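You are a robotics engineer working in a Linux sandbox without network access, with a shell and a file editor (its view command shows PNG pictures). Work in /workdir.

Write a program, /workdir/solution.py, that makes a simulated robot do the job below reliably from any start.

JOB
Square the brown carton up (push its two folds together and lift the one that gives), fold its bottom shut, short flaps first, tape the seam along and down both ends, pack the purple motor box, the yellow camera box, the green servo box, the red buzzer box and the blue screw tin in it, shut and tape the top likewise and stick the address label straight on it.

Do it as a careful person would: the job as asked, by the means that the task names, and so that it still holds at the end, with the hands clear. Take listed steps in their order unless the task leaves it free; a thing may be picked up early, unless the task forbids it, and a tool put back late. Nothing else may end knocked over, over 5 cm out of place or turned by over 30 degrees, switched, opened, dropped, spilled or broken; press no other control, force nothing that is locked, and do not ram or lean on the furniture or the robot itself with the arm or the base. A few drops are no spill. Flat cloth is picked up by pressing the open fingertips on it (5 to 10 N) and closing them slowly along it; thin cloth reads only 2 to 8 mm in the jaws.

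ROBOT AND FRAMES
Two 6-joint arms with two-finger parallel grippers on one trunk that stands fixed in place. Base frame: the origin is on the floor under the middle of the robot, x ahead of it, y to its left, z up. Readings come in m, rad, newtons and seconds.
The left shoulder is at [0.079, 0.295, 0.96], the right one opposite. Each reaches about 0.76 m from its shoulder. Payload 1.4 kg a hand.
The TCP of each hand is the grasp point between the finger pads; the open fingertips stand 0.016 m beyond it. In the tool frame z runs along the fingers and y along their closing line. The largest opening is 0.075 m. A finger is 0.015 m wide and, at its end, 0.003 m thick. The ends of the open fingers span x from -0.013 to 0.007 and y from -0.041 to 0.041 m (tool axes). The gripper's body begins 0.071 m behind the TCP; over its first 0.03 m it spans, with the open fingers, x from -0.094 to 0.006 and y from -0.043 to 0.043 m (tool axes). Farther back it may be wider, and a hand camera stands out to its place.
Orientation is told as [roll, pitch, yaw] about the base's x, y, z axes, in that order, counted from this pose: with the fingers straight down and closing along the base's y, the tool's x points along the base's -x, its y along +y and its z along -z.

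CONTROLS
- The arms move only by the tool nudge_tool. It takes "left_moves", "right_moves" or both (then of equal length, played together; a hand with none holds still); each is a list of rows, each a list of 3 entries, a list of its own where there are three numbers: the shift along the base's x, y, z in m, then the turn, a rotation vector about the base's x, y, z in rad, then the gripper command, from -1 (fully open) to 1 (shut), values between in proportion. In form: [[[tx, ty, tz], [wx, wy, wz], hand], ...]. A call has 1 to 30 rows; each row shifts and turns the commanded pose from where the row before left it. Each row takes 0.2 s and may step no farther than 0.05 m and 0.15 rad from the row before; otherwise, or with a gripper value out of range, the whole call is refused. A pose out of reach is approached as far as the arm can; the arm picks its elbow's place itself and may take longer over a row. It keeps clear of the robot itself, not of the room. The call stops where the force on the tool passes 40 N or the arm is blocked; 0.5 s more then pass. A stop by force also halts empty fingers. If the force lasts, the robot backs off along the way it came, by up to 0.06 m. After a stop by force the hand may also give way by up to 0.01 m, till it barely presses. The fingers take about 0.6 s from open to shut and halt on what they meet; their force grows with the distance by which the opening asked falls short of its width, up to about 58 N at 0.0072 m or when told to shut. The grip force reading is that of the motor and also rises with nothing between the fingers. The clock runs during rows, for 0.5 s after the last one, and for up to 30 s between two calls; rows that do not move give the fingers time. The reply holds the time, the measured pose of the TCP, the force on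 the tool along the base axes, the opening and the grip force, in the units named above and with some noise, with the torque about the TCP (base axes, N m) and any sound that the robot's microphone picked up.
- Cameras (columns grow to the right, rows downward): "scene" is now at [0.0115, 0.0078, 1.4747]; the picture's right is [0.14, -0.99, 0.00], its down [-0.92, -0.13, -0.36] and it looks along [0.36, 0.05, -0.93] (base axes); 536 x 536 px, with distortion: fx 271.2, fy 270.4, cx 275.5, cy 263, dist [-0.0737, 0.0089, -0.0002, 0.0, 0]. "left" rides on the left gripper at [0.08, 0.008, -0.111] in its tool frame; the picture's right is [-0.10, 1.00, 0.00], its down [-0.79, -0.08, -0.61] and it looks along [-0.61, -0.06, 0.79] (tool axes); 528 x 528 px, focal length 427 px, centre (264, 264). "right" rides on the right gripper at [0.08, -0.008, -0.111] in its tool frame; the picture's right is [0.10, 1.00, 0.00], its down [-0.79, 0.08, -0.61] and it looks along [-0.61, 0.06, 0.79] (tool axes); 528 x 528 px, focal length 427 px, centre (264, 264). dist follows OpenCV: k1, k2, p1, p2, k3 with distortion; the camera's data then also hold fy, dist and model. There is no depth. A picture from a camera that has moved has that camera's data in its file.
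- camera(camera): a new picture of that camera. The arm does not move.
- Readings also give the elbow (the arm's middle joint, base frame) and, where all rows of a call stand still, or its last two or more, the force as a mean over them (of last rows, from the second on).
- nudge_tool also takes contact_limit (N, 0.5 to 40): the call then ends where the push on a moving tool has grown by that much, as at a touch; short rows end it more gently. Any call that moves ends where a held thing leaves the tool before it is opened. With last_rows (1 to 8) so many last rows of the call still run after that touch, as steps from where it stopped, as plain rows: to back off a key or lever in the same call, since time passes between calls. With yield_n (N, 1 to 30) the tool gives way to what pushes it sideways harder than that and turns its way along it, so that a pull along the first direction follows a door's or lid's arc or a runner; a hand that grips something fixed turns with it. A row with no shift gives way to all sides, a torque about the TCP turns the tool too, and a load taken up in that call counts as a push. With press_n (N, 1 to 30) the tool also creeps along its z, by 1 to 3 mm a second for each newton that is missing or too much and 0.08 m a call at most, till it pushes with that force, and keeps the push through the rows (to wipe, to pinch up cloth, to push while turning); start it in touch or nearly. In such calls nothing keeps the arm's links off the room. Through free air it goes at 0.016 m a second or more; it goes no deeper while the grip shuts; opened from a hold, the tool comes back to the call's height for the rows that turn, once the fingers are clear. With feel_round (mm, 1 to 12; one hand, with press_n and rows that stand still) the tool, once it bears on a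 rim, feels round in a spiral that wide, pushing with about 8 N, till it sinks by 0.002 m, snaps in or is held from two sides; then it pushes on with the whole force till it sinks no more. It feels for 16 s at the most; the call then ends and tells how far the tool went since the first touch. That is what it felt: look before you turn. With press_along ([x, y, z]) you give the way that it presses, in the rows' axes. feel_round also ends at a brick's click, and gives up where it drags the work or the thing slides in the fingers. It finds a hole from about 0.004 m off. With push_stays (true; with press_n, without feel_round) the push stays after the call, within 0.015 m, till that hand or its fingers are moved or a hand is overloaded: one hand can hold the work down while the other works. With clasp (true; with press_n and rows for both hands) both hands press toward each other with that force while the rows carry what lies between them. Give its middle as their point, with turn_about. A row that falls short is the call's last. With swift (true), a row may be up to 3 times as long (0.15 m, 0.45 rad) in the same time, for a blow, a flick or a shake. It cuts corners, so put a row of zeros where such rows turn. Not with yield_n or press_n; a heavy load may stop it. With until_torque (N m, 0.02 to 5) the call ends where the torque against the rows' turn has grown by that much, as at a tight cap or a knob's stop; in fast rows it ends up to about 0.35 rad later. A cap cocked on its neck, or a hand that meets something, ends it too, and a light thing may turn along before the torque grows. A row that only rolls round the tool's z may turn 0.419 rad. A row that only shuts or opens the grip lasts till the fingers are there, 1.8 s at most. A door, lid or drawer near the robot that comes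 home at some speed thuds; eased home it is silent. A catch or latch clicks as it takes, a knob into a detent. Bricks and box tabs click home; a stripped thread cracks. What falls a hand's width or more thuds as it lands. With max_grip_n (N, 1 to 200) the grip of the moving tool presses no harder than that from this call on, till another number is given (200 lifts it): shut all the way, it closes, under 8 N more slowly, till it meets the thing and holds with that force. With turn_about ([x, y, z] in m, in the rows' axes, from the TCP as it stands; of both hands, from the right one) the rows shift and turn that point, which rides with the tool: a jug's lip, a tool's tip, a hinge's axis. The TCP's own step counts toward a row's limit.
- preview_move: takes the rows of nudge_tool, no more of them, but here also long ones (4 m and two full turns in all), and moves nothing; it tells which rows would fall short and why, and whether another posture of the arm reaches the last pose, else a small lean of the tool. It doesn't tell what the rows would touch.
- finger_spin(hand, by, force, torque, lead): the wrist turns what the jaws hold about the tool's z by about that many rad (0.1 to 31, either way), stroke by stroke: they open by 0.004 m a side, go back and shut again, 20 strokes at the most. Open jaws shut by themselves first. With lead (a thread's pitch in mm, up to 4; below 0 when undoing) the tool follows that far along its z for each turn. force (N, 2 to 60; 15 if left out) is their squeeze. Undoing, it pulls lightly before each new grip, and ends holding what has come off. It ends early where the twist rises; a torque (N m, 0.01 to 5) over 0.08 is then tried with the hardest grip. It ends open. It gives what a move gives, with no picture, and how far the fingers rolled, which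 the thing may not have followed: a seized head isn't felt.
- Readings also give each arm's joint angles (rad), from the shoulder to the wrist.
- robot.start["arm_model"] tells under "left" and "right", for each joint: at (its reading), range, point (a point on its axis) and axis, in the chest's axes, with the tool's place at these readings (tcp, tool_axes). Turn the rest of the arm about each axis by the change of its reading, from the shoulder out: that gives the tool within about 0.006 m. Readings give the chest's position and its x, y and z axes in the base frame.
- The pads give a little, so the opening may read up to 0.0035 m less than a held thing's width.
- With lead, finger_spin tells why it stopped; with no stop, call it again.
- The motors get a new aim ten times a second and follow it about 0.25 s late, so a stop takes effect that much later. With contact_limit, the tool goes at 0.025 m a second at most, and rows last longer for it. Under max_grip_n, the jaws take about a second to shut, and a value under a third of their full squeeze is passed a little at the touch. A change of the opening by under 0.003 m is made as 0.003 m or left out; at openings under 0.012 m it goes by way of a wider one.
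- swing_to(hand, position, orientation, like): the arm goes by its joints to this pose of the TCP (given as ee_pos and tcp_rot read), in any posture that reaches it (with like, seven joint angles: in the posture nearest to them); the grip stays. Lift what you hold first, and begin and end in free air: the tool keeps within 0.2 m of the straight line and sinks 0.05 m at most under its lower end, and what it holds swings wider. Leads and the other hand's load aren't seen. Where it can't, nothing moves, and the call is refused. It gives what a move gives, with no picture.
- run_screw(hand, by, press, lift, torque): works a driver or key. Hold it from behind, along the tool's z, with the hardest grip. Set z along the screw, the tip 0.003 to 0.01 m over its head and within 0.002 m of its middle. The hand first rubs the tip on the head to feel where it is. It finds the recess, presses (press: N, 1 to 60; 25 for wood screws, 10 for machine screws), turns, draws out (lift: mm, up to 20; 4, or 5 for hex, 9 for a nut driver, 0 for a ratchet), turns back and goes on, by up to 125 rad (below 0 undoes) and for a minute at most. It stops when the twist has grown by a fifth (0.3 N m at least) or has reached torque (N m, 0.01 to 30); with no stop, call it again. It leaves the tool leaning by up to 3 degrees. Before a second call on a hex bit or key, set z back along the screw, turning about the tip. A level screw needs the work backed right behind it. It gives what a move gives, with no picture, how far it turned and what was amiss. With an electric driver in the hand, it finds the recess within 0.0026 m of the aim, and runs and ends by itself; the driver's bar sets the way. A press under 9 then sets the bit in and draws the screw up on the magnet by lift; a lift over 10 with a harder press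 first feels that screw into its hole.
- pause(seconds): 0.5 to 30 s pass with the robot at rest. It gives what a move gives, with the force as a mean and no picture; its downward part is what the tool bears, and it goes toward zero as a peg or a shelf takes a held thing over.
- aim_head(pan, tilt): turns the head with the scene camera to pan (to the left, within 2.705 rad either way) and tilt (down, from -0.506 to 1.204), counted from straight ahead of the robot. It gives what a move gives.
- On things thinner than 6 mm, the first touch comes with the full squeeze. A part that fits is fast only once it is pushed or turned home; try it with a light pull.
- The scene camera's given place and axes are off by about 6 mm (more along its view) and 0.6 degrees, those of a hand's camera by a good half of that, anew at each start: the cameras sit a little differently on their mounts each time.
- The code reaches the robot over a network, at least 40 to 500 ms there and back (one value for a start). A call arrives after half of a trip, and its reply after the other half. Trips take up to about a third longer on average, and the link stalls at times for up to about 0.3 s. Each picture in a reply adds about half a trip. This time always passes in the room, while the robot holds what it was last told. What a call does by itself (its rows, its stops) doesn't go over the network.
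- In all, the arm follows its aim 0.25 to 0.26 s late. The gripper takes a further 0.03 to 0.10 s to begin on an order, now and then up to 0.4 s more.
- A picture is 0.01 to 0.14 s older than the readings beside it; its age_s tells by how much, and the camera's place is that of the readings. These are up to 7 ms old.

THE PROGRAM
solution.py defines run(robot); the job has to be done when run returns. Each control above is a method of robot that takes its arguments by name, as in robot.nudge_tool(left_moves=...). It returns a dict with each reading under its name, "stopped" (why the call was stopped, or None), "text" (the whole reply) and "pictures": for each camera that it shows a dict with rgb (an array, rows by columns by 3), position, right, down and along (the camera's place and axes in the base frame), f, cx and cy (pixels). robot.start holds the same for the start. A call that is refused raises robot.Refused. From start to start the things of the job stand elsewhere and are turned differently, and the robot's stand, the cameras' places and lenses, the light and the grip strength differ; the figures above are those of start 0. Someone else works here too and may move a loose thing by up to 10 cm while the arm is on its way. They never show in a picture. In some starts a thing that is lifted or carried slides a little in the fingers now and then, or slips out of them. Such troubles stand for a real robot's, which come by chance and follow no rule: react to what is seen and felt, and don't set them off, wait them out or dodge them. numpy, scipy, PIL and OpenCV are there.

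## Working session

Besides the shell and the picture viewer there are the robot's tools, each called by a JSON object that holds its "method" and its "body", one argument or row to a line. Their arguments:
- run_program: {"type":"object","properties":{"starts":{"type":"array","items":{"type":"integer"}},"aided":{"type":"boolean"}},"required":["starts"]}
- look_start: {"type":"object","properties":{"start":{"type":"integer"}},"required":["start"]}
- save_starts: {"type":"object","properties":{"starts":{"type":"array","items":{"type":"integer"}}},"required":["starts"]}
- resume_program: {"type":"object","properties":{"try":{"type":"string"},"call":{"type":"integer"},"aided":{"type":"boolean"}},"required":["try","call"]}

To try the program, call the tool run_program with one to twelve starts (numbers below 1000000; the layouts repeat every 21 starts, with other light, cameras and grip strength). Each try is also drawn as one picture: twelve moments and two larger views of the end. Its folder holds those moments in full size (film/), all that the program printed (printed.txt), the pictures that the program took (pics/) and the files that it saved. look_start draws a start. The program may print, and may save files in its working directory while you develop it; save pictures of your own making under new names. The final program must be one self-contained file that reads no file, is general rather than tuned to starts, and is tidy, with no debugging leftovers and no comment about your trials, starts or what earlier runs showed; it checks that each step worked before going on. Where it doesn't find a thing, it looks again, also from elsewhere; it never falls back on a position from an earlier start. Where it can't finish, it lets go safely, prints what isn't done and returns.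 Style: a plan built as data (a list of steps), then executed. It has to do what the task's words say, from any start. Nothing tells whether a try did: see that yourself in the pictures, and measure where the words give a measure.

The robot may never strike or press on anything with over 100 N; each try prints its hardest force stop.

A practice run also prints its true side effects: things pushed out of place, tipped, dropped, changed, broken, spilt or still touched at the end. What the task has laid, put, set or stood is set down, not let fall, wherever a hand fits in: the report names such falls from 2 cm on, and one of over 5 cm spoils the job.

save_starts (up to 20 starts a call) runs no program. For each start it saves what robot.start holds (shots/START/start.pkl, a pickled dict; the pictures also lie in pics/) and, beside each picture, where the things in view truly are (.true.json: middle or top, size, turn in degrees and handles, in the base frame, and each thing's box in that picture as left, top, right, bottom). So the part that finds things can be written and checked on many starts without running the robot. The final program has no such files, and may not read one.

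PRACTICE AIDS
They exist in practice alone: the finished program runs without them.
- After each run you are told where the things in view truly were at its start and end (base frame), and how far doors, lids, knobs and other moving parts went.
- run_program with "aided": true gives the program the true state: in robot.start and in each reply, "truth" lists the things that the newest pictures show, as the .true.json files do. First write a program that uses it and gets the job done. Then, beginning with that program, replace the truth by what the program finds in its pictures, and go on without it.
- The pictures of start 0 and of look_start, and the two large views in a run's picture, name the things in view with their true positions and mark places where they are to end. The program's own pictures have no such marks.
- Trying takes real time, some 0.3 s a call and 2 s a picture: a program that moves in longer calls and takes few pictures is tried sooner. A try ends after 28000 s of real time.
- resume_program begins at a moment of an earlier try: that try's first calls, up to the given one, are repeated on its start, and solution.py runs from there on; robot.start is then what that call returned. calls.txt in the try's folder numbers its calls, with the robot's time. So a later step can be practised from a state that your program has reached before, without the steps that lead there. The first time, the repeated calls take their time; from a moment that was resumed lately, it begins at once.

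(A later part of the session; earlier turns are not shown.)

```bash
cd /workdir && wc prim.py lib.py plan.py && cat prim.py
```

```text
  357  1580 28213 prim.py
  209   834 12465 lib.py
   99   375  5959 plan.py
  665  2789 46637 total
from plan import *
def flat(v): return unit(np.asarray(v)*V(1,1,0))
def azim(h,p): return flat(p-V(0.06,0.3*SIDE[h],0))
def st(g,keys=('LW','LB','RB','FB','BB')):
    s=state(g); c,R=g.mem['carton']; return f"c={c.round(3)} yaw={np.degrees(np.arctan2(R[1,0],R[0,0])):.0f} up={R[2,2]:.2f} "+' '.join(w for w in s.split() if w[:2] in keys)
def box(g):
    c,R=g.mem['carton']; return c,flat(R[:,0])
def side(b,n):
    """hinge centre, outward normal, half depth for the side whose normal is nearest to n"""
    c,ex=b; ey=np.cross(Z,ex); k=np.argmax([n@v for v in (ex,-ex,ey,-ey)]); n=(ex,-ex,ey,-ey)[k]
    return c+n*(0.112 if k<2 else 0.0765)+Z*(0.042 if k<2 else 0.045),n
def least(h,fn,lo=0,hi=50,m=0.12):
    for pitch in range(lo,hi+1,2):
        if min(margin(h,*w[:2]) for w in fn(pitch))>m: return pitch
    raise Exception('unreachable')
class Servo:
    def __init__(s,g,h,lim=0.025,down=None): s.g,s.h,s.c,s.lim,s.down=g,h,np.zeros(3),lim,down
    def go(s,w,step=0.008,hold=0,gain=0.8,**kw):
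        if s.down is not None: s.c[2]=min(s.c[2],-s.down)
        r=s.g.move(**{s.h:(w[0]+s.c,)+tuple(w[1:])},step=step,hold=hold,**kw); s.e=s.g.pose(s.h)[0]-w[0]; s.c=np.clip(s.c-gain*s.e,-s.lim,s.lim); return r
def pinchpose(h,H,n,along,pitch,z=0.056):
    m=np.cross(n,Z); P=H+m*along+Z*z; a=azim(h,P); m=m*np.sign(m@a)
    R=tool(-Z+m*np.tan(np.radians(pitch)),-m); return P,R
def drag(g,h,n0,goal,along=0):
    b=box(g); H,n=side(b,n0); dyaw=np.degrees(np.arctan2(np.cross(b[1],goal[1])[2],b[1]@goal[1]))
    def path(pitch):
        P,R=pinchpose(h,H,n,along,pitch); c1=V(goal[0][0],goal[0][1],b[0][2])
        return [(P+Z*0.055,R)]+[(b[0]+(c1-b[0])*u+Rz(dyaw*u)@(P-b[0]),Rz(dyaw*u)@R) for u in np.linspace(0,1,7)]
    pitch=least(h,path,hi=60,m=0.06); W=path(pitch); print('drag pitch',pitch)
    goto(g,h,W[0],0.05); s=Servo(g,h); s.go(W[0]); s.go(W[1],step=0.015); g.hand(h,0)
    g.move(**{h:[(p+s.c,R) for p,R in W[2:]]},step=0.012,turn=0.08); s.go(W[-1]); s.go(W[-1]); g.hand(h,0.04)
    g.move(**{h:(g.cmd[h][0]-g.cmd[h][1][:,2]*0.055,None)}); print('dragged',st(g))
def lean(h,P,R,pitch): return rv(np.cross(azim(h,P),Z)*np.radians(pitch))@R
def bracepose(h,H,n,gap,along=0):
    m=np.cross(n,Z); m=m*np.sign(m@azim(h,H)); best=None
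    for k in (0.8,0.55):
      for x in (-m,m):
        for fw in (0.1,0.4,0.7,1.0):
            w=at(H+m*along+n*(0.0015+gap)-Z*0.025,tool(-Z-n*k+m*fw,x),V(0,0,0.018)); mm=min(margin(h,*w),0.4)+0.01*k
            if best is None or mm>best[0]: best=(mm,w)
    return best[1]
def brace(g,k,n0,along=0,into=0.012):
    H,n=side(box(g),n0); w=bracepose(k,H,n,-into,along); goto(g,k,(w[0]+n*0.05,w[1]),0); g.move(**{k:w},step=0.015)
def unbrace(g,k):
    p,R=g.cmd[k]; g.move(**{k:(p-0.04*flat(R[:,2])+Z*0.01,R)})
def jawpose(h,H,n,inb,z,w,pitch,along=-0.012):
    m=np.cross(n,Z); m=m*np.sign(m@azim(h,H)); R=tool(-Z+m*np.tan(np.radians(pitch)),-m)
    return at(H+m*along-n*(inb-w/2)+Z*z,R,V(-0.003,0,0.016))+(grip_for(w),)
def shortflap(g,h,n0,r=0.058):
    brace(g,OTHER[h],-n0,-0.012); print('braced',st(g)); H,n=side(box(g),n0)
    def J(inb,z,w=0.075): return jawpose(h,H,n,inb,z,w,least(h,lambda p:[jawpose(h,H,n,inb,z,w,p)],m=0.06))
    def A(a): a=np.radians(a); return J(r*np.sin(a)-0.005*np.cos(a),r*np.cos(a)+0.002*np.sin(a))
    goto(g,h,J(-0.035,r),0.075); s=Servo(g,h,lim=0.02); s.go(J(-0.02,r))
    for a in range(0,111,10):
        s.go(A(a))
        if a%30==0 and a: print(a,g.force(h),(s.e*1000).round(),(s.c*1000).round(),st(g))
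    for a in [(0.045,-0.02,0.055),(0.03,-0.02,0.035),(0.013,-0.02,0.02)]: s.go(J(*a))
    s.go(J(0.003,-0.02,0),hold=3); print('squeezed',g.r[h+'_opening'],st(g))
    s.go(J(0.05,-0.02,0.075),hold=1); g.move(**{h:[J(0.05,0.03)]}); print('creased',st(g)); unbrace(g,OTHER[h])
def park(g,h):
    s=SIDE[h]; goto(g,h,(V(0.36,0.36*s,1.03),Ry(-25)@DOWN))
def longflap(g,h,n0,r=0.058,dwell=0):
    park(g,h); brace(g,OTHER[h],-n0); print('braced',st(g)); H,n=side(box(g),n0); m=np.cross(n,Z); m=m*np.sign(m@azim(h,H))
    def J(inb,z):
        P=H-n*inb+Z*z; d=unit(azim(h,H)-0.7*n); f=lambda p:at(P,tool(-Z+d*np.tan(np.radians(p)),-m),V(-0.003,0,0.016)); return f(least(h,lambda p:[f(p)],lo=16,hi=60,m=0.08))
    def A(a,gap=0): a=np.radians(a); return J(r*np.sin(a)-(0.005+gap)*np.cos(a),r*np.cos(a)+(0.002+gap)*np.sin(a))
    goto(g,h,J(-0.035,r),0); s=Servo(g,h,lim=0.022); s.go(J(-0.02,r))
    for a in range(0,91,10):
        s.go(A(a))
        if a%30==0 and a: print(a,g.force(h),(s.e*1000).round(),(s.c*1000).round(),st(g))
    s.go(A(95)); print(95,g.force(h),(s.e*1000).round(),(s.c*1000).round(),st(g))
    if dwell: g.note(g.robot.pause(seconds=dwell))
    g.move(**{h:[A(70,0.01),A(50,0.015),J(0.03,0.08)]}); print('folded',st(g)); unbrace(g,OTHER[h])
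GUN=np.array([(u,-0.016,0,0.02) for u in(-0.14,-0.11,-0.08,-0.05)]+[(0.036+0.03*np.cos(a),0.008+0.03*np.sin(a),0,0.034) for a in np.arange(6)*np.pi/3]+[(u,v,w,0.014) for u,v in((0.144,-0.053),(0.134,-0.035),(0.11,-0.04)) for w in(-0.016,0.016)])
def hold_gun(g,G,gp):
    g.mem['gun_held']=True; g.mem['load']={'right':np.c_[(GUN[:,:3]-gp)@G,GUN[:,3]]}; g.mem.update(G=G,gp=gp)
def drop_gun(g): g.mem['gun_held']=False; g.mem['load']={}
def take_gun(g):
    h='right'; g.look(); t=g.truth['red tape gun']; c=np.array(t['centre']); Rg=Rz(t['yaw']); g.mem['gun_home']=(c,Rg)
    gp=V(-0.062,-0.016,-0.002); G=graspR(20,1); P=c+Rg@gp
    goto(g,h,(P+Z*0.07,Rg@G),0.06); s=Servo(g,h); s.go((P+Z*0.05,Rg@G),step=0.02); s.go((P,Rg@G),step=0.02); g.hand(h,0); hold_gun(g,G,gp)
    Rg=Rz(73); c=V(0.48,-0.325,0.769)-Rg@V(0.036,0.008,0); P2=c+Rg@gp
    g.move(right=[(P+Z*0.09,None),(P2+Z*0.09,Rg@G)]); g.move(right=[(P2+Z*0.004,Rg@G)],hold=2,step=0.015)
    g.hand(h,0.06); drop_gun(g); g.move(right=(P2+Z*0.12,None)); g.look(); t=g.truth['red tape gun']
    c=np.array(t['centre']); Rg=Rz(t['yaw']); G=graspR(20,-1); gp=V(-0.058,-0.016,-0.004); P=c+Rg@gp
    goto(g,h,(P+Z*0.07,Rg@G),0.06); s=Servo(g,h); s.go((P+Z*0.05,Rg@G),step=0.02); s.go((P,Rg@G),step=0.02); g.hand(h,0); hold_gun(g,G,gp)
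    g.move(right=(P+Z*0.12,None),step=0.02); g.show(h)
def both(g,S,W,step=0.008,gain=0.8,**kw):
    r=g.move(**{h:(W[h][0]+S[h].c,)+tuple(W[h][1:]) for h in W},step=step,**kw)
    for h in W: s=S[h]; s.e=g.pose(h)[0]-W[h][0]; s.c=np.clip(s.c-gain*s.e,-s.lim,s.lim)
    return r
def longpose(h,b,nl,inb,z):
    H,n=side(b,nl*SIDE[h]); m=np.cross(n,Z); m=m*np.sign(m@X); P=H-n*inb+Z*z
    f=lambda p:at(P,tool(-Z-n*0.65+m*np.tan(np.radians(p)),-m),V(-0.003,0,0.016)); return f(least(h,lambda p:[f(p)],hi=60,m=0.1))
def longflaps(g,nl,r=0.058,dwell=0):
    b=box(g); J=lambda inb,z:{h:longpose(h,b,nl,inb,z) for h in SIDE}
    def A(a,gap=0): a=np.radians(a); return J(r*np.sin(a)-(0.004+gap)*np.cos(a),r*np.cos(a)+(0.002+gap)*np.sin(a))
    for h in SIDE: goto(g,h,J(-0.04,r)[h],0)
    S={h:Servo(g,h,lim=0.025) for h in SIDE}; both(g,S,J(-0.02,r))
    for a in range(0,91,10):
        both(g,S,A(a))
        if a in(20,30,40,60): print(a,*[(g.force(h),(S[h].e*1000).round(),(S[h].c*1000).round()) for h in SIDE],st(g))
        if max(np.linalg.norm(S[h].e) for h in SIDE)>0.02: print('jam'); g.move(**J(-0.04,r)); return
    both(g,S,A(94)); print(st(g))
    if dwell: g.note(g.robot.pause(seconds=dwell))
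    g.move(**{h:[A(70,0.01)[h],A(50,0.015)[h],J(0.0,0.08)[h]] for h in SIDE}); print('folded',st(g))
ROLLER=V(0.144,-0.053,0)
def gunpose(g,P,t,e,tilt=0):
    Rg=rv(t*np.radians(tilt))@gunR(t,e); return P+Rg@(g.mem['gp']-ROLLER),Rg@g.mem['G']
def roller(g):
    p,R=g.pose('right'); return p+R@g.mem['G'].T@(ROLLER-g.mem['gp'])
def holdpose(c,t,s,z,pitch=30,w=0.05):
    return at(c+t*s+Z*z,tool(-Z-t*np.tan(np.radians(pitch)),t),V(0.003,0,0.016))+(grip_for(w),)
def local(g,P,t): c=g.mem['carton'][0]; return (V((P-c)@t,(P-c)@np.cross(Z,t),(P-c)[2])*1000).round(1)
def regun(g,cam='right'):
    g.look(cam); p,R=g.pose('right'); cg,Rg=gun_true(g.truth['red tape gun'],R@g.mem['G'].T); hold_gun(g,Rg.T@R,Rg.T@(p-cg))
def vantage(g,h,target,d,dist,n=400,keep=0.03):
    rng=np.random.default_rng(0); C=[]; q0=g.q(h)
    for k in range(n):
        dd=unit(unit(d)+rng.normal(0,0.25,3)*rng.random()); ds=dist*np.exp(rng.normal(0,0.12)); w=aimpose(h,target,dd,ds,x=rng.normal(0,1,3),up=0.2)
        if margin(h,*w)>0.1: C.append((np.arccos(min(1,dd@unit(d)))*3+abs(np.log(ds/dist))*3+np.linalg.norm((ik(h,*w)-q0)*WEIGHT),w))
    for cost,w in sorted(C,key=lambda a:a[0]):
        if gaps(h,ik(h,*w),local_of(g,h,0.075),truth_boxes(g),other_of(g,h)).min()>keep: return w
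def peek(g,h,target,d,dist):
    w=vantage(g,h,target,d,dist)
    if w is None: print('no vantage'); return
    goto(g,h,w,0.075); return g.look(h)
SOFT=1/V(400,700,340,11,11.5,12)
def wrench(h,q,r,F): return jac(h,q).T@np.r_[F,np.cross(r,F)]
def loaded(g,w,F=np.zeros(3)):
    """command that makes the gun rest at pose w while the roller is pushed with F"""
    h='right'; q=ik(h,*w); M=w[1]@g.mem['G'].T
    dq=V(0.02,0.0067,0.0148,0.461,0.491,0.762)*wrench(h,q,M@V(0.002,0.008,0.047),-Z)+SOFT*wrench(h,q,M@(ROLLER-g.mem['gp']),F)
    return fk(h,q-dq)
class Roll:
    def __init__(s,g,c,t): s.g,s.c,s.t,s.b=g,c,t,np.zeros(3)
    def go(s,S,z,e,a=None,F=0,gain=0.6,tilt=0,**kw):
        n=np.zeros(3) if a is None else s.t*np.sin(np.radians(a))+Z*np.cos(np.radians(a)); P=s.c+s.t*S+Z*z
        s.g.move(right=loaded(s.g,gunpose(s.g,P+s.b,s.t,e,tilt),n*F),step=0.008,turn=0.05,**kw); s.e=roller(s.g)-P; s.b=np.clip(s.b-gain*(s.e-n*(n@s.e)),-0.015,0.015)
def sidehold(g,c,t):
    """left fingertip pose on the top, clear of the gun's way"""
    n=np.cross(t,Z); Q=[ik('right',*gunpose(g,c+t*s+Z*(0.0475+z),t,e)) for s,z,e in[(0,.011,65),(.05,.011,55),(.11,.011,42),(.124,-.055,40),(.13,-.055,60),(.145,-.055,74)]]
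    C,r=balls('right',[q for q in Q if q is not None],local_of(g,'right')); oth=(C.reshape(-1,3),np.tile(r,len(C))); cand=[]
    for s in(-0.075,-0.06):
        for pitch in(30,40,50):
            for az in range(-100,1,20):
                for roll in range(0,360,30):
                    w=at(c+t*s+n*0.042+Z*0.0475,tool(-Z+Rz(az)@-t*np.tan(np.radians(pitch)),Rz(roll)@t),V(0,0,0.018))
                    if min(margin('left',*w),margin('left',w[0]+Z*0.03,w[1]))>0.1: cand.append((ik('left',*w),w,(s,pitch,az,roll)))
    gp=gaps('left',[a[0] for a in cand],hand_balls('left',0),[(c,np.c_[t,-n,Z],V(.113,.078,.046))],oth)
    sc=np.where(gp[:,0]>-0.003,np.minimum(gp[:,1],0.06),-1)-0.02*np.array([np.linalg.norm((a[0]-g.q('left'))*WEIGHT) for a in cand]); i=sc.argmax(); print('sidehold',cand[i][2],gp[i]); return cand[i][1]
def pressed(h,w,F,r=V(0,0,0.018)):
    q=ik(h,*w[:2]); return fk(h,q-SOFT*wrench(h,q,w[1]@r,F))+tuple(w[2:])

def guninfo(g,t,cam='scene'):
    s=st(g,()) if cam=='scene' else g.look(cam) and ''; cg,Rg=gun_true(g.truth['red tape gun'],g.pose('right')[1]@g.mem['G'].T); n=np.cross(Z,t)
    return f"{local(g,roller(g),t)} true {local(g,cg+Rg@ROLLER,t)} e {np.degrees(np.arcsin(-Rg[2,0])):.0f} w.z {np.degrees(Rg[2,2]):.1f} w.t {np.degrees(Rg[:,2]@t):.1f} {s[:24]}"
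def sidehold(g,c,t,top=0.0475):
    n=np.cross(t,Z); path=[(s,.011,e) for s,e in zip(np.linspace(-.03,.11,6),np.linspace(68,42,6))]+[(.124,-.02,40),(.124,-.055,40),(.13,-.055,60),(.145,-.055,70)]
    Q=[ik('right',*gunpose(g,c+t*s+Z*(top+z),t,e)) for s,z,e in path]
    C,r=balls('right',[q for q in Q[3:] if q is not None],local_of(g,'right')); oth=(C.reshape(-1,3),np.tile(r,len(C))); cand=[]
    for s in(-0.075,-0.05):
        for pitch in(30,40,50,60):
            for az in range(-100,1,20):
                for roll in range(0,360,30):
                    w=at(c+t*s+n*0.046+Z*top,tool(-Z+Rz(az)@-t*np.tan(np.radians(pitch)),Rz(roll)@t),V(0,0,0.018))
                    if min(margin('left',*w),margin('left',w[0]+Z*0.03,w[1]))>0.1: cand.append((ik('left',*w),w,(s,pitch,az,roll)))
    gp=gaps('left',[a[0] for a in cand],hand_balls('left',0),[(c,np.c_[t,-n,Z],V(.113,.078,.046))],oth)
    sc=np.where(gp[:,0]>-0.003,np.minimum(gp[:,1],0.06),-1)-0.01*np.array([np.linalg.norm((a[0]-g.q('left'))*WEIGHT) for a in cand])-0.0003*np.array([a[2][1] for a in cand]); i=sc.argmax(); print('sidehold',cand[i][2],gp[i]); return cand[i][1]
class Roll:
    def __init__(s,g,c,t): s.g,s.c,s.t,s.b,s.d=g,c,t,np.zeros(3),{}
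    def go(s,S,z,e,a=None,F=0,gain=0.6,left=None,step=0.008,**kw):
        n=np.zeros(3) if a is None else s.t*np.sin(np.radians(a))+Z*np.cos(np.radians(a)); P=s.c+s.t*S+Z*z+sum((d*m for d,m in s.d.values()),np.zeros(3))*(1 if a is not None else 1)
        s.g.move(right=loaded(s.g,gunpose(s.g,P+s.b,s.t,e),n*F),left=left,step=step,turn=0.05,**kw); s.e=roller(s.g)-P; s.b=np.clip(s.b-gain*(s.e-n*(n@s.e)),-0.015,0.015)
        if F>=3: s.d[a]=(np.clip(s.d.get(a,(0,n))[0]+0.7*(n@s.e),-0.012,0.012),n)
    def force(s,a):
        g=s.g; h='right'; qc=ik(h,*g.cmd[h]); qa=g.q(h); M=fk(h,qa)[1]@g.mem['G'].T; n=s.t*np.sin(np.radians(a))+Z*np.cos(np.radians(a))
        dq=qa-qc-V(0.02,0.0067,0.0148,0.461,0.491,0.762)*wrench(h,qa,M@V(0.002,0.008,0.047),-Z); A=SOFT*wrench(h,qa,M@(ROLLER-g.mem['gp']),n)/V(2,4,4,10,10,10)
        return round(A@(dq/V(2,4,4,10,10,10))/(A@A),1)
def toppress(g,c,t,top=0.0475):
    n=np.cross(t,Z); path=[(.10,.011,42),(.124,-.0,40),(.124,-.055,40),(.13,-.055,60),(.145,-.055,70)]
    Q=[ik('right',*gunpose(g,c+t*s+Z*(top+z),t,e)) for s,z,e in path]
    C,r=balls('right',[q for q in Q if q is not None],local_of(g,'right')); oth=(C.reshape(-1,3),np.tile(r,len(C))); cand=[]
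    for s in(-0.05,-0.03):
        for pitch in(10,20,30,40,50):
            for az in range(-100,1,20):
                for roll in range(0,360,30):
                    w=at(c+t*s+n*0.035+Z*top,tool(-Z+Rz(az)@-t*np.tan(np.radians(pitch)),Rz(roll)@t),V(0,0,0.018))
                    if min(margin('left',*w),margin('left',w[0]+Z*0.03,w[1]))>0.1: cand.append((ik('left',*w),w,(s,pitch,az,roll)))
    gp=gaps('left',[a[0] for a in cand],hand_balls('left',0),[(c,np.c_[t,-n,Z],V(.113,.078,.046))],oth)
    tq=np.array([np.linalg.norm(wrench('left',a[0],a[1][1][:,2]*0.018,Z)[3:]) for a in cand])
    sc=np.where(gp[:,0]>-0.003,np.minimum(gp[:,1],0.03),-1)-0.005*np.array([np.linalg.norm((a[0]-g.q('left'))*WEIGHT) for a in cand])-0.15*tq; i=sc.argmax(); print('toppress',cand[i][2],gp[i],tq[i]); return cand[i][1]
GIVE=1/33
class Roll:
    """keeps the roller on a path in the carton's mid-plane; the frame c follows the faces it feels"""
    def __init__(s,g,c,t): s.g,s.c,s.t,s.b=g,c.copy(),t,np.zeros(3)
    def normal(s,a): return s.t*np.sin(np.radians(a))+Z*np.cos(np.radians(a))
    def bend(s,M,F): r=M@(ROLLER-s.g.mem['gp']); w=M[:,2]; return np.cross(w*(w@np.cross(r,F))*GIVE,r)
    def go(s,S,z,e,a=0,F=0,gain=0.6,left=None,step=0.008,**kw):
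        n=s.normal(a); P=s.c+s.t*S+Z*z; M=gunR(s.t,e)
        s.g.move(right=loaded(s.g,gunpose(s.g,P+s.b-s.bend(M,n*F),s.t,e),n*F),left=left,step=step,turn=0.05,**kw)
        s.F=s.force(a) if F else 0; s.at=roller(s.g)+s.bend(M,n*s.F); s.e=s.at-P; dn=n*(n@s.e)*(F>0); s.b=np.clip(s.b-gain*(s.e-dn),-0.015,0.015)
        if F>=3: s.c=s.c+0.7*dn; assert np.linalg.norm(s.e)<0.016,('lost',s.e)
    def force(s,a):
        g=s.g; h='right'; qc=ik(h,*g.cmd[h]); qa=g.q(h); M=fk(h,qa)[1]@g.mem['G'].T; n=s.normal(a)
        dq=qa-qc-V(0.02,0.0067,0.0148,0.461,0.491,0.762)*wrench(h,qa,M@V(0.002,0.008,0.047),-Z); A=SOFT*wrench(h,qa,M@(ROLLER-g.mem['gp']),n)/V(2,4,4,10,10,10)
        return round(A@(dq/V(2,4,4,10,10,10))/(A@A),1)
def park_gun(g):
    h='right'; regun(g); Rg=Rz(73); c=V(0.48,-0.325,0.769)-Rg@V(0.036,0.008,0); w=(c+Rg@g.mem['gp'],Rg@g.mem['G'])
    goto(g,h,(w[0]+Z*0.09,w[1])); s=Servo(g,h); s.go(loaded(g,(w[0]+Z*0.03,w[1])),step=0.02); s.go(loaded(g,(w[0]+Z*0.002,w[1])),step=0.01,hold=1); g.hand(h,0.06); drop_gun(g)
    g.move(right=(g.cmd[h][0]+Z*0.12,None)); g.look(); print(g.truth['red tape gun'])
def clasppose(h,P,n,pitch,beta=52,gap=0):
    m=n*SIDE[h]; b=np.radians(beta); R=rv(-n*np.radians(pitch))@tool(-Z*np.cos(b)-m*np.sin(b),-Z)
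    return at(P+m*(0.078+gap),R,V(-0.013,0,0.016))
def roll_over(g,x1,z1,width,lift,F=5):
    state(g); c,R=g.mem['carton']; n=flat(R[:,1]); n=n*np.sign(n[1]); yaw=np.degrees(np.arctan2(-n[0],n[1])); c1=V(x1,0.02,z1)
    def W(h,u,p0,gap=0,F=0,dz=0):
        m=Rz(-yaw*u)@n; w=clasppose(h,c+(c1-c)*u+Z*dz,m,p0+90*u,gap=gap); return (pressed(h,w,m*SIDE[h]*F,V(-0.013,0,0.016)) if F else w)+(grip_for(width),)
    ms={p0:min(margin(h,*W(h,u,p0,dz=d)[:2]) for h in SIDE for u,d in((0,0),(0,lift),(.5,lift),(1,lift/2),(1,0))) for p0 in range(-45,0,5)}; p0=max(ms,key=ms.get); print('p0',p0,ms[p0])
    for h in SIDE: goto(g,h,W(h,0,p0,0.03),width)
    S={h:Servo(g,h) for h in SIDE}; both(g,S,{h:W(h,0,p0,0.008) for h in SIDE})
    def go(L,**kw): g.move(**{h:[(lambda w:(w[0]+S[h].c*0.5,)+w[1:])(W(h,u,p0,gap,f,dz)) for u,gap,f,dz in L] for h in SIDE},**kw)
    def info(t): print(t,*[g.force(h) for h in SIDE],state(g)[:75])
    go([(0,0,F,0)],step=0.006,hold=1); info('clasp')
    go([(0,0,F,0.02)]+[(u,0,F,0.02+(lift-0.02)*np.sin(np.pi*u)) for u in np.linspace(0.1,0.5,5)],step=0.015,turn=0.08); info('half')
    go([(u,0,F,0.02+(lift-0.02)*np.sin(np.pi*u)) for u in np.linspace(0.6,1,5)],step=0.015,turn=0.08); info('turned')
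    go([(1,0,F,0)],step=0.006,hold=1); info('down'); go([(1,0.03,0,0)],step=0.008); info('free')
CORNER=V(0.006,0,0.016)
def pivotpose(h,P,n,pitch,gap=0,beta=40):
    m=n*SIDE[h]; a=np.cross(n,Z); R=tool(-Z-m*np.tan(np.radians(beta))+a*np.tan(np.radians(pitch)),-a)
    return at(P+m*(0.078+0.002+gap),R,CORNER)
def theta(g,n): c,R=g.mem['carton']; return np.degrees(np.arctan2(R[:,2]@np.cross(n,Z),-R[2,2]))
def flip(g,F=7,s=0.04,b=-0.088):
    state(g); c,R=g.mem['carton']; n=flat(R[:,1]); n=n*np.sign(n[1]); a=np.cross(n,Z); c=c*V(1,1,0)+Z*TABLE
    def rot(p,t): t=np.radians(t); return V(p[0]*np.cos(t)-p[1]*np.sin(t),p[0]*np.sin(t)+p[1]*np.cos(t))
    def P(t,dz=0):
        z=max(rot((s+0.1135,b-e),t)[1] for e in(-0.121,0.0465)); x=rot((s,b+0.012),t)[0]+np.interp(t,[0,90,140,165,180],[0,0.02,0.03,-0.01,-0.01]); return c+a*x+Z*(z+dz)
    def W(h,p,gap=0,f=0): w=pivotpose(h,p,n,40,gap,35); return (pressed(h,w,n*SIDE[h]*f,CORNER) if f else w)+(1.0,)
    for h in SIDE: goto(g,h,W(h,P(0)+Z*0.02,0.025),0)
    S={h:Servo(g,h) for h in SIDE}; both(g,S,{h:W(h,P(0),0.008) for h in SIDE})
    def go(L,**kw): g.move(**{h:[(lambda w:(w[0]+S[h].c*0.5,)+w[1:])(W(h,*l)) for l in L] for h in SIDE},**kw)
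    def info(t):
        state(g); c1,R1=g.mem['carton']; print(t,'theta %.0f'%theta(g,n),c1.round(3),*[(R1.T@(g.pose(h)[0]+g.pose(h)[1]@CORNER-c1)*1000).round() for h in SIDE])
    go([(P(0),0,F)],step=0.006,hold=1); info('clasp')
    for T in((5,10),(20,30,40,50),(60,70,80,90),(100,110,120,131)): go([(P(t),0,F) for t in T],step=0.012); info(T[-1])
    go([(P(140,0.008),0,F),(P(150,0.015),0,F)],step=0.012,hold=2); info('hang')
    for T in((155,160,165),(170,175,180)): go([(P(t),0,F) for t in T],step=0.008); info(T[-1])
    go([(P(180),0.03,0)],step=0.008); info('free')
def drag(g,goal,sides=(X,-X,Y,-Y),hands=SIDE):
    b=box(g); dyaw=(np.degrees(np.arctan2(np.cross(b[1],goal[1])[2],b[1]@goal[1]))+90)%180-90; c1=V(goal[0][0],goal[0][1],b[0][2]); best=(-9,)
    for h in hands:
      for n0 in sides:
        H,n=side(b,n0); m=np.cross(n,Z); P=H+Z*0.056
        for sx in(-1,1):
          for pitch in range(-50,51,10):
            R=tool(-Z+m*np.tan(np.radians(pitch)),m*sx); W=[(P+Z*0.055,R)]+[(b[0]+(c1-b[0])*u+Rz(dyaw*u)@(P-b[0]),Rz(dyaw*u)@R) for u in np.linspace(0,1,7)]
            sc=min(0.3,*[margin(h,*w) for w in W])-0.002*abs(pitch)-(pitch*sx>25)
            if sc>best[0]: best=(sc,h,W,n0,sx,pitch)
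    sc,h,W=best[:3]; print('drag',round(sc,2),h,best[3:]); assert sc>-0.05
    goto(g,h,W[0],0.05); s=Servo(g,h); s.go(W[0]); s.go(W[1],step=0.015); g.hand(h,0)
    g.move(**{h:[(p+s.c,R) for p,R in W[2:]]},step=0.012,turn=0.08); s.go(W[-1]); s.go(W[-1]); g.hand(h,0.04)
    g.move(**{h:(g.cmd[h][0]+Z*0.055,None)}); print('dragged',st(g)); return h
def shortflaps(g,last=112,dwell=15,r=0.055):
    b=box(g); K=('LT','RT','FT','BT')
    def J(h,inb,z):
        H,n=side(b,Y*SIDE[h]); P=H-n*inb+Z*z; m=np.cross(n,Z); m=m*np.sign(m@X)
        return at(P,tool(-Z-n*0.55+m*0.15,n),V(-0.013,0,0.016))
    def A(a,gap=0): a=np.radians(a); return {h:J(h,r*np.sin(a)-(0.0015+gap)*np.cos(a),r*np.cos(a)+(0.0015+gap)*np.sin(a)) for h in SIDE}
    for h in SIDE: goto(g,h,A(0,0.03)[h],0)
    S={h:Servo(g,h,lim=0.025) for h in SIDE}; both(g,S,A(0,0.012))
    for a in np.linspace(0,last,10): both(g,S,A(a))
    g.note(g.robot.pause(seconds=dwell)); s=st(g,K)
    g.move(**{h:[A(a)[h] for a in(100,80,60,40,20)]+[A(0,0.03)[h]] for h in SIDE},step=0.015); print(s,'->',st(g,K))
K4=('LT','RT','FT','BT')
def endtip(b,h,a,face,lean,gap=0,r=0.055):
    H,n=side(b,Y*SIDE[h]); m=np.cross(n,Z); m=m*np.sign(m@X); a=np.radians(a); u=-n*np.sin(a)+Z*np.cos(a); o=n*np.cos(a)+Z*np.sin(a)
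    return at(H+u*r+o*face*(0.0015+gap),tool(-Z-n*np.tan(np.radians(lean))+m*0.15,n),V(-0.013 if face>0 else 0.006,0,0.016))
def flare(g,last=-70):
    b=box(g); A=lambda a,gap=0,r=0.055:{h:endtip(b,h,a,-1,30,gap,r) for h in SIDE}
    for h in SIDE: goto(g,h,A(0,0.022,0.09)[h],0)
    S={h:Servo(g,h) for h in SIDE}; both(g,S,A(0,0.022))
    for a in np.linspace(10,last,6): both(g,S,A(a))
    s=st(g,K4); g.move(**{h:[A(a)[h] for a in(-50,-30)]+[A(-20,0,0.10)[h]] for h in SIDE},step=0.015); print(s,'->',st(g,K4))
def shortflaps(g,first=-40,last=128,dwell=20):
    b=box(g); A=lambda a,gap=0,r=0.055:{h:endtip(b,h,a,1,np.interp(a,[0,100],[50,29]),gap,r) for h in SIDE}
    for h in SIDE: goto(g,h,A(first,0.03,0.07)[h],0)
    S={h:Servo(g,h,lim=0.025) for h in SIDE}; both(g,S,A(first,0.015))
    for i,a in enumerate(np.linspace(first,last,13)):
        both(g,S,A(a))
        if i%3==0 and i: print(round(a),*[(g.force(h),(S[h].e*1000).round(),(S[h].c*1000).round()) for h in SIDE],st(g,K4)[-28:])
    g.note(g.robot.pause(seconds=dwell)); s=st(g,K4)
    g.move(**{h:[A(a)[h] for a in(100,80,60,40)]+[A(20,0.01,0.07)[h]] for h in SIDE},step=0.015); print(s,'->',st(g,K4))
def item_boxes(g,skip):
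    t=g.truth.pop(skip); B=truth_boxes(g); g.truth[skip]=t; return B
def pack(g,h,name,s,l,leans):
    st(g); t=g.truth[name]; c=np.array(t['centre']); size=np.array(t['size']); B=item_boxes(g,name); oth=other_of(g,h)
    cc,ex=box(g); ey=ex*np.sign(ex[1]); el=np.cross(ey,Z); fw=-ey*SIDE[h]; floor=TABLE+0.0065
    yaws=range(0,360,15) if 'tin' in name else t['yaw']+np.array([0,90,180,270]) if 'red' not in name else t['yaw']+np.array([90,270])
    depth,width=size[1],size[0]; P=c*V(1,1,0)+Z*(TABLE+max(size[2]-0.012,0.020)); best=(-9,)
    for yaw in yaws:
        f=Rz(yaw)@X; depth,width=size[:2] if (yaw-t['yaw'])%180<1 or (yaw-t['yaw'])%180>179 else size[1::-1]
        for pitch in range(0,56,5):
            R=tool(-Z+f*np.tan(np.radians(pitch)),-f); W=[(P,R),(P+Z*0.05,R)]; m=min(margin(h,*w) for w in W)
            if m<0.05: continue
            gp=gaps(h,[ik(h,*w) for w in W],hand_balls(h,width+0.016),B[1:],oth).min(); lean=np.clip(pitch,*leans)
            sc=min(m,0.2)+10*min(gp,0.012)-0.004*abs(pitch-lean)-0.001*abs(pitch-np.mean(leans))
            if sc>best[0]: best=(sc,R,f,pitch,lean,gp,m,depth,width)
    sc,R,f,pitch,lean,gp,m,depth,width=best; print(name,'pitch',pitch,'lean',lean,'gap %.3f margin %.2f'%(gp,m))
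    R2=rv(np.cross(-Z,el)*np.radians(7)*l/0.027)@tool(-Z+fw*np.tan(np.radians(lean)),-fw)
    foot=c*V(1,1,0)+Z*TABLE+f*depth/2*np.sign(pitch-lean); goal=cc*V(1,1,0)+ey*s+el*l+Z*(floor+0.004+abs(l)*0.1)+fw*depth/2*np.sign(pitch-lean); P2=goal+R2@R.T@(P-foot)
    goto(g,h,(P+Z*0.05,R),width+0.022); sv=Servo(g,h); sv.go((P+Z*0.035,R),step=0.02); sv.go((P,R),step=0.015); g.hand(h,0,max_grip_n=20); print(' open',g.r[h+'_opening'],(sv.e*1000).round())
    del g.truth[name]; g.mem['load']={h:np.array([np.r_[R.T@(c-P),0.03]])}; g.move(**{h:(P+Z*0.07,R)},step=0.025)
    up=Z*(TABLE+0.175-goal[2])-el*l*0.6
    Ru=next(r for r in(rv(np.cross(azim(h,P2),Z)*np.radians(k))@R2 for k in range(0,40,4)) if margin(h,P2+up,r)>0.08)
    down=[(P2+up*u,rv(logr(Ru@R2.T)*max(0,(u-0.5)*2))@R2) for u in(1,0.75,0.5,0.25,0.1,0)]
    print(' place',min(round(float(margin(h,*w)),2) for w in down),[round(float(gaps(h,ik(h,*w),hand_balls(h,width+0.008),carton_boxes(*g.mem['carton'],{k:v for k,v in g.mem['ang'].items()})[1:]).min()),3) for w in down])
    goto(g,h,down[0]); sv=Servo(g,h)
    for w in down[1:]: sv.go(w,step=0.015)
    g.hand(h,width+0.010); g.mem['load']={}; g.move(**{h:[(p+sv.c,r) for p,r in down[::-1]]},step=0.025); g.look(h); t=g.truth.get(name)
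    if t: d=np.array(t['centre'])-cc; print(' at',V(d@ey,d@el).round(3),'z',t['centre'][2],'tilt',t['tilt'],st(g,K4))
def retake_gun(g):
    h='right'; g.look(); t=g.truth['red tape gun']; c=np.array(t['centre']); Rg=Rz(t['yaw']); G=graspR(20,-1); gp=V(-0.058,-0.016,-0.004); P=c+Rg@gp
    goto(g,h,(P+Z*0.07,Rg@G),0.06); s=Servo(g,h); s.go((P+Z*0.05,Rg@G),step=0.02); s.go((P,Rg@G),step=0.02); g.hand(h,0,max_grip_n=200); hold_gun(g,G,gp)
    g.move(right=(P+Z*0.12,None),step=0.02); regun(g)
def tape(g):
    st(g); c,t=box(g); t=-t*np.sign(t[0]); n=np.cross(t,Z); r=Roll(g,c,t)
    def info(tag): s=guninfo(g,t); print(tag,r.F,(r.e*1000).round(),'dc',local(g,r.c,t),s[s.index('true'):s.index('w.z')])
    print([round(float(margin('right',*gunpose(g,c+t*S+Z*z,t,e))),2) for S,z,e in[(-0.15,0.03,78),(-0.124,-0.008,78),(-0.103,0.06,76),(0,0.057,58),(0.103,0.057,41),(0.124,-0.008,38),(0.13,-0.008,62)]])
    goto(g,'right',loaded(g,gunpose(g,c-t*0.15+Z*0.03,t,78))); r.go(-0.14,-0.008,78); regun(g)
    HP=lambda z,w:holdpose(c,t,0.03,z,30,w)
    goto(g,'left',HP(0.115,0.055),0.055); s=Servo(g,'left'); s.go(HP(0.10,0.055))
    for z in(0.085,0.07,0.058,0.05): s.go(HP(z,0.055-(0.085-z)*0.5))
    A=HP(0.047,0.036); A=(A[0]+s.c*V(1,1,0),)+A[1:]; g.move(left=pressed('left',A,Z*16),step=0.005,turn=0.03,hold=2); print(g.force('left'),(g.pose('left')[0]-A[0])*1000,st(g,K4)); r.c,_=box(g)
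    r.go(-0.128,-0.008,78)
    r.go(-0.124,-0.008,78,-90,1); r.go(-0.124,-0.008,78,-90,4.5,left=pressed('left',A,Z*16+t*3.5)); info('wall')
    for z in(0.008,0.024,0.036,0.04): r.go(-0.124,z,78,-90,4.5)
    r.go(-0.126,0.04,78,left=pressed('left',A,Z*10))
    for a in(-90,-45,0): r.go(-0.1135+0.0135*np.sin(np.radians(a)),0.047+0.0135*np.cos(np.radians(a)),77)
    r.go(-0.103,0.059,76); r.go(-0.103,0.057,76,0,2); r.go(-0.103,0.057,76,0,4.5); info('press'); r.go(-0.095,0.057,76,0,4.5)
    g.move(left=A,step=0.008); p,R=A[:2]; g.move(left=[(p+Z*0.02,R),(p+Z*0.025+n*0.11+t*0.04,R,1.0)],step=0.02)
    for S in np.arange(-0.07,0.09,0.03): r.go(S,0.057,np.interp(S,[-0.1,0.1],[74,43]),0,4.5)
    r.go(0.092,0.057,43,0,4.5); info(92)
    w=toppress(g,c,t); goto(g,'left',(w[0]+Z*0.03,w[1]),0); s=Servo(g,'left'); s.go((w[0]+Z*0.008,w[1])); w=(w[0]+s.c*V(1,1,0),w[1]); g.move(left=w,step=0.01); g.move(left=pressed('left',w,Z*18),step=0.005,turn=0.03,hold=2)
    r.go(0.103,0.057,41,0,4.5); r.go(0.103,0.060,41)
    for a in(0,45,90): r.go(0.1135+0.0135*np.sin(np.radians(a)),0.047+0.0135*np.cos(np.radians(a)),38)
    r.go(0.127,0.037,38); r.go(0.124,0.037,38,90,1.5); r.go(0.124,0.037,38,90,4.5,left=pressed('left',w,Z*18-t*3)); info('press')
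    for z in(0.024,0.008,-0.008): r.go(0.124,z,38,90,4.5)
    info(z)
    for e in(46,54,62): r.go(0.124+max(0,e-52)*0.0006,-0.008,e,90,2.9)
    p,R=g.cmd['right']; g.move(right=[(p+t*0.04,R)],left=pressed('left',w,Z*10),step=0.01)
    g.move(left=[w,(w[0]+Z*0.03,w[1])],step=0.01); park(g,'left'); print(st(g,K4))
def labelR(d,pitch,sx): p=np.radians(pitch); return tool(d*np.cos(p)-Z*np.sin(p),np.cross(Z,d)*sx)
TIP=V(-0.003,0,0.016)
def linfo(g,cam='scene'):
    g.look(cam); t=g.truth['address label']; p,R=g.pose('left'); return f"label {t['centre']} yaw {t['yaw']} tilt {t['tilt']} z {t['foot_top_z']} size {t['size']} rel {((np.array(t['centre'])-p)@R*1000).round()} F {g.force('left')} open {g.r['left_opening']}"
def lloc(g,d,cam='scene'):
    g.look(cam); t=g.truth['address label']; c=g.mem['carton'][0]; return f"lab {local(g,np.array(t['centre']),d)} dyaw {(t['yaw']-90-np.degrees(np.arctan2(d[1],d[0]))+90)%180-90:.1f} tilt {t['tilt']} z {((np.array(t['foot_top_z'])-c[2])*1000).round()}"
```

View /workdir/start0/pics/000_scene.png

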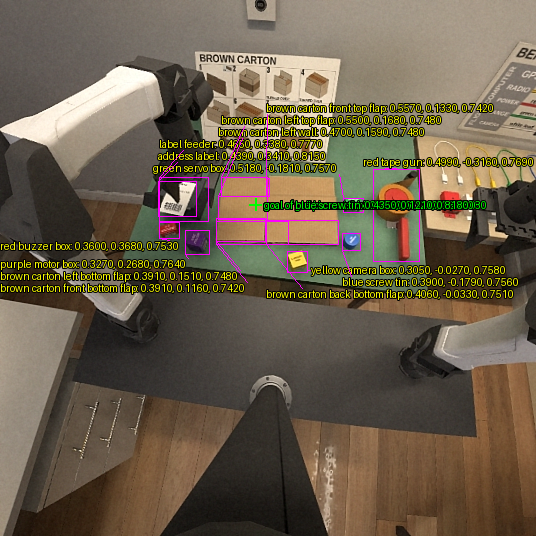

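```bash
cd /workdir && cat t27.py t26.py lay.py; ls runs | tail -20; nproc; free -g
```

```text
from t25 import *
import sys
F=pickle.load(open('v/free.pkl','rb'))
names='rx ry rz rr rh hubr hubz hx hy hz ha hb hc ox oy oz or oh | flap si li off skew lh sh z | tinr labl labw labz'.replace('| ','').split()
d0=np.r_[.036,.008,.003,.0545,.048,.038,.027,-.094,-.016,0,.059,.0115,.0145,.144,-.053,0,.0105,.052, .076,.003,0,.0005,2,.045,.042,.0035, .022,.114,.076,.075]; sd=np.full(len(d0),0.002); sd[22]=0.3
def shapes(o,d):
    p,R=placed(o['gun'],GUN_HEIGHT); S=[drum('tape',p+R@d[:3],R,d[3],d[4]),drum('red',p+R@vec(d[0],d[1],d[6]),R,d[5],0.002),block('red',Box(p+R@d[7:10],R,d[10:13])),drum('dark',p+R@d[13:16],R,d[16],d[17])]
    flap,si,li,off,skew,lh,sh,z=d[18:26]; R=yawed(o['carton'][2])@about(X,90); across=heading(180-skew)*WIDTH; p=level(np.r_[o['carton'][:2],0],TABLE+z)+R@across/2
    folds=[(X*LENGTH*a+across*b)/2 for a,b in((-1,-1),(1,-1),(1,1),(-1,1),(-1,-1))]
    for i,(a,b) in enumerate(zip(folds,folds[1:])):
        al=unit(b-a); hinge=sh if i%2 else lh; out=vec(al[1],-al[0],0); half=norm(b-a)/2; m=(a+b)/2+out*(CARD/2+off*(i%2)); A=R@np.array([Z,al,out]).T
        S.append(block('card',Box(p+R@m,A,vec(hinge,half,CARD/2))))
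        for e in(-Z,Z): S.append(block('card',Box(p+R@(m+e*(hinge+flap/2)),A,vec(flap/2,half-(si if i%2 else li),CARD/2))))
    S+=[block('white',Box(*placed(o['label'],d[29]),vec(d[27],d[28],0.0004)/2)),block(None,feeder_box(o['label']))]
    for n in ITEMS:
        b=item_box(n,o[n]); S+=item_solids(n,b._replace(half=vec(d[26],d[26],b.half[2])) if 'tin' in n else b)
    return S
print(' '.join(f'{n:>5}' for n in names))
for s in(1,6,9,13):
    g,P,o=load(s); K=list(o); n=len(d0)
    def stage(x):
        for p,(p0,R0),y in zip(P,F[s][0],x[n+24:].reshape(-1,6)): p.p,p.R=p0+y[:3],spin(y[3:])@R0
        return shapes({k:o[k]+x[n+3*i:n+3*i+3] for i,k in enumerate(K)},x[:n]),P
    f=fit(stage,np.r_[d0,np.zeros(24+6*len(P))],np.r_[sd,[0.0003,0.0003,0.3]*8,[0.005]*3*len(P)*2],(),(3,2,2,1.2,1.2)); v=f.values[:n]*1000; v[22]/=1000
    print(' '.join(f'{a:5.1f}' for a in v),round(f.match,2))
from t25 import *
out={}
for s in(1,6,9,13,16):
    g,P,o=load(s); S=solids(o); coarse(g,P,S); M=[]
    for p in P:
        p0,R0=p.p,p.R; c=p0+R0[:,2]*0.25
        def stage(x): D=spin(x[3:]); p.p,p.R=c+D@(p0-c)+x[:3],D@R0; return S,[p]
        f=fit(stage,np.zeros(6),[0.006]*3+[0.015]*3,(1,0.4),(3,2,1.2,1.2)); stage(f.values); M.append(f.match)
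    print(s,np.round(M,2)); out[s]=[(p.p,p.R) for p in P],M
    if s==1: sheet([draw(S,P[i],(0,0,400),3) for i in(1,4,11,15,13,12)],3,640)
pickle.dump(out,open('v/free.pkl','wb'))
from lib import *
import glob
def things(s):
    T={}
    for f in sorted(glob.glob(f'/workdir/shots/{s}/pics/*.true.json')):
        for t in json.load(open(f))['things']: T[t['name']]=t
    if 'brown carton' not in T:
        t=T['brown carton inside']; c=np.array(t['top'])+Rz(t['yaw'])@V(0,0.039,0); c[2]=0.742; T['brown carton']=dict(centre=c.tolist(),yaw=t['yaw'])
    return T
COL={'purple motor box':(160,40,140),'yellow camera box':(0,220,220),'green servo box':(0,150,0),'red buzzer box':(0,0,220),'blue screw tin':(220,60,0),'label feeder':(60,60,60),'address label':(200,200,200),'red tape gun':(0,100,255)}
if __name__=='__main__':
    S=380; ims=[]
    for s in range(21):
        T=things(s); im=np.full((int(0.68*S),int(1.05*S),3),255,np.uint8)
        px=lambda P:np.round(np.c_[(0.55-P[:,1])*S,(0.85-P[:,0])*S]).astype(np.int32)
        # table from ortho picture
        cam=load_cam(f'shots/{s}/pics/000_scene.png'); jj,ii=np.meshgrid(np.arange(im.shape[1]),np.arange(im.shape[0]))
        uv=cam.project(np.stack([0.85-ii/S,0.55-jj/S,0*ii+0.74],-1)).astype(np.float32)
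        im=cv2.remap(cam.rgb[...,::-1],uv[...,0],uv[...,1],cv2.INTER_LINEAR); im=(255*(im/255.)**0.7).astype(np.uint8)
        def rect(c,yaw,x0,x1,y0,y1,col):
            P=np.array([[x0,y0,0],[x1,y0,0],[x1,y1,0],[x0,y1,0]])@Rz(yaw).T+c; cv2.polylines(im,[px(P)],True,col,1)
        for n,c in COL.items():
            if n in T: t=T[n]; a,b=np.array(t['size'][:2])/2; rect(np.array(t['centre']),t['yaw'],-a,a,-b,b,c)
        t=T['brown carton']; rect(np.array(t['centre']),t['yaw'],-0.11,0.26,-0.12,0.12,(255,255,255))
        for x in (0.3,0.5,0.7):
            for y in (-0.3,0,0.3): cv2.drawMarker(im,tuple(int(v) for v in px(np.array([[x,y]]))[0]),(255,0,255),0,6)
        cv2.putText(im,str(s),(5,20),0,0.7,(0,255,255),2); ims.append(im)
    ims+=[ims[0]*0]*3
    cv2.imwrite('v/a.png',np.vstack([np.hstack(ims[i:i+4]) for i in range(0,24,4)]))
070_start4
071_start4
072_start4
073_start4
074_start4
075_start4
076_start4
077_start4
078_start4
079_start4
080_start4
081_start4
082_start4
083_start4
084_start4
085_start1
085_start13
085_start16
085_start6
085_start9
2
               total        used        free      shared  buff/cache   available
Mem:               3           0           3           0           0           3
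Swap:              0           0           0
```

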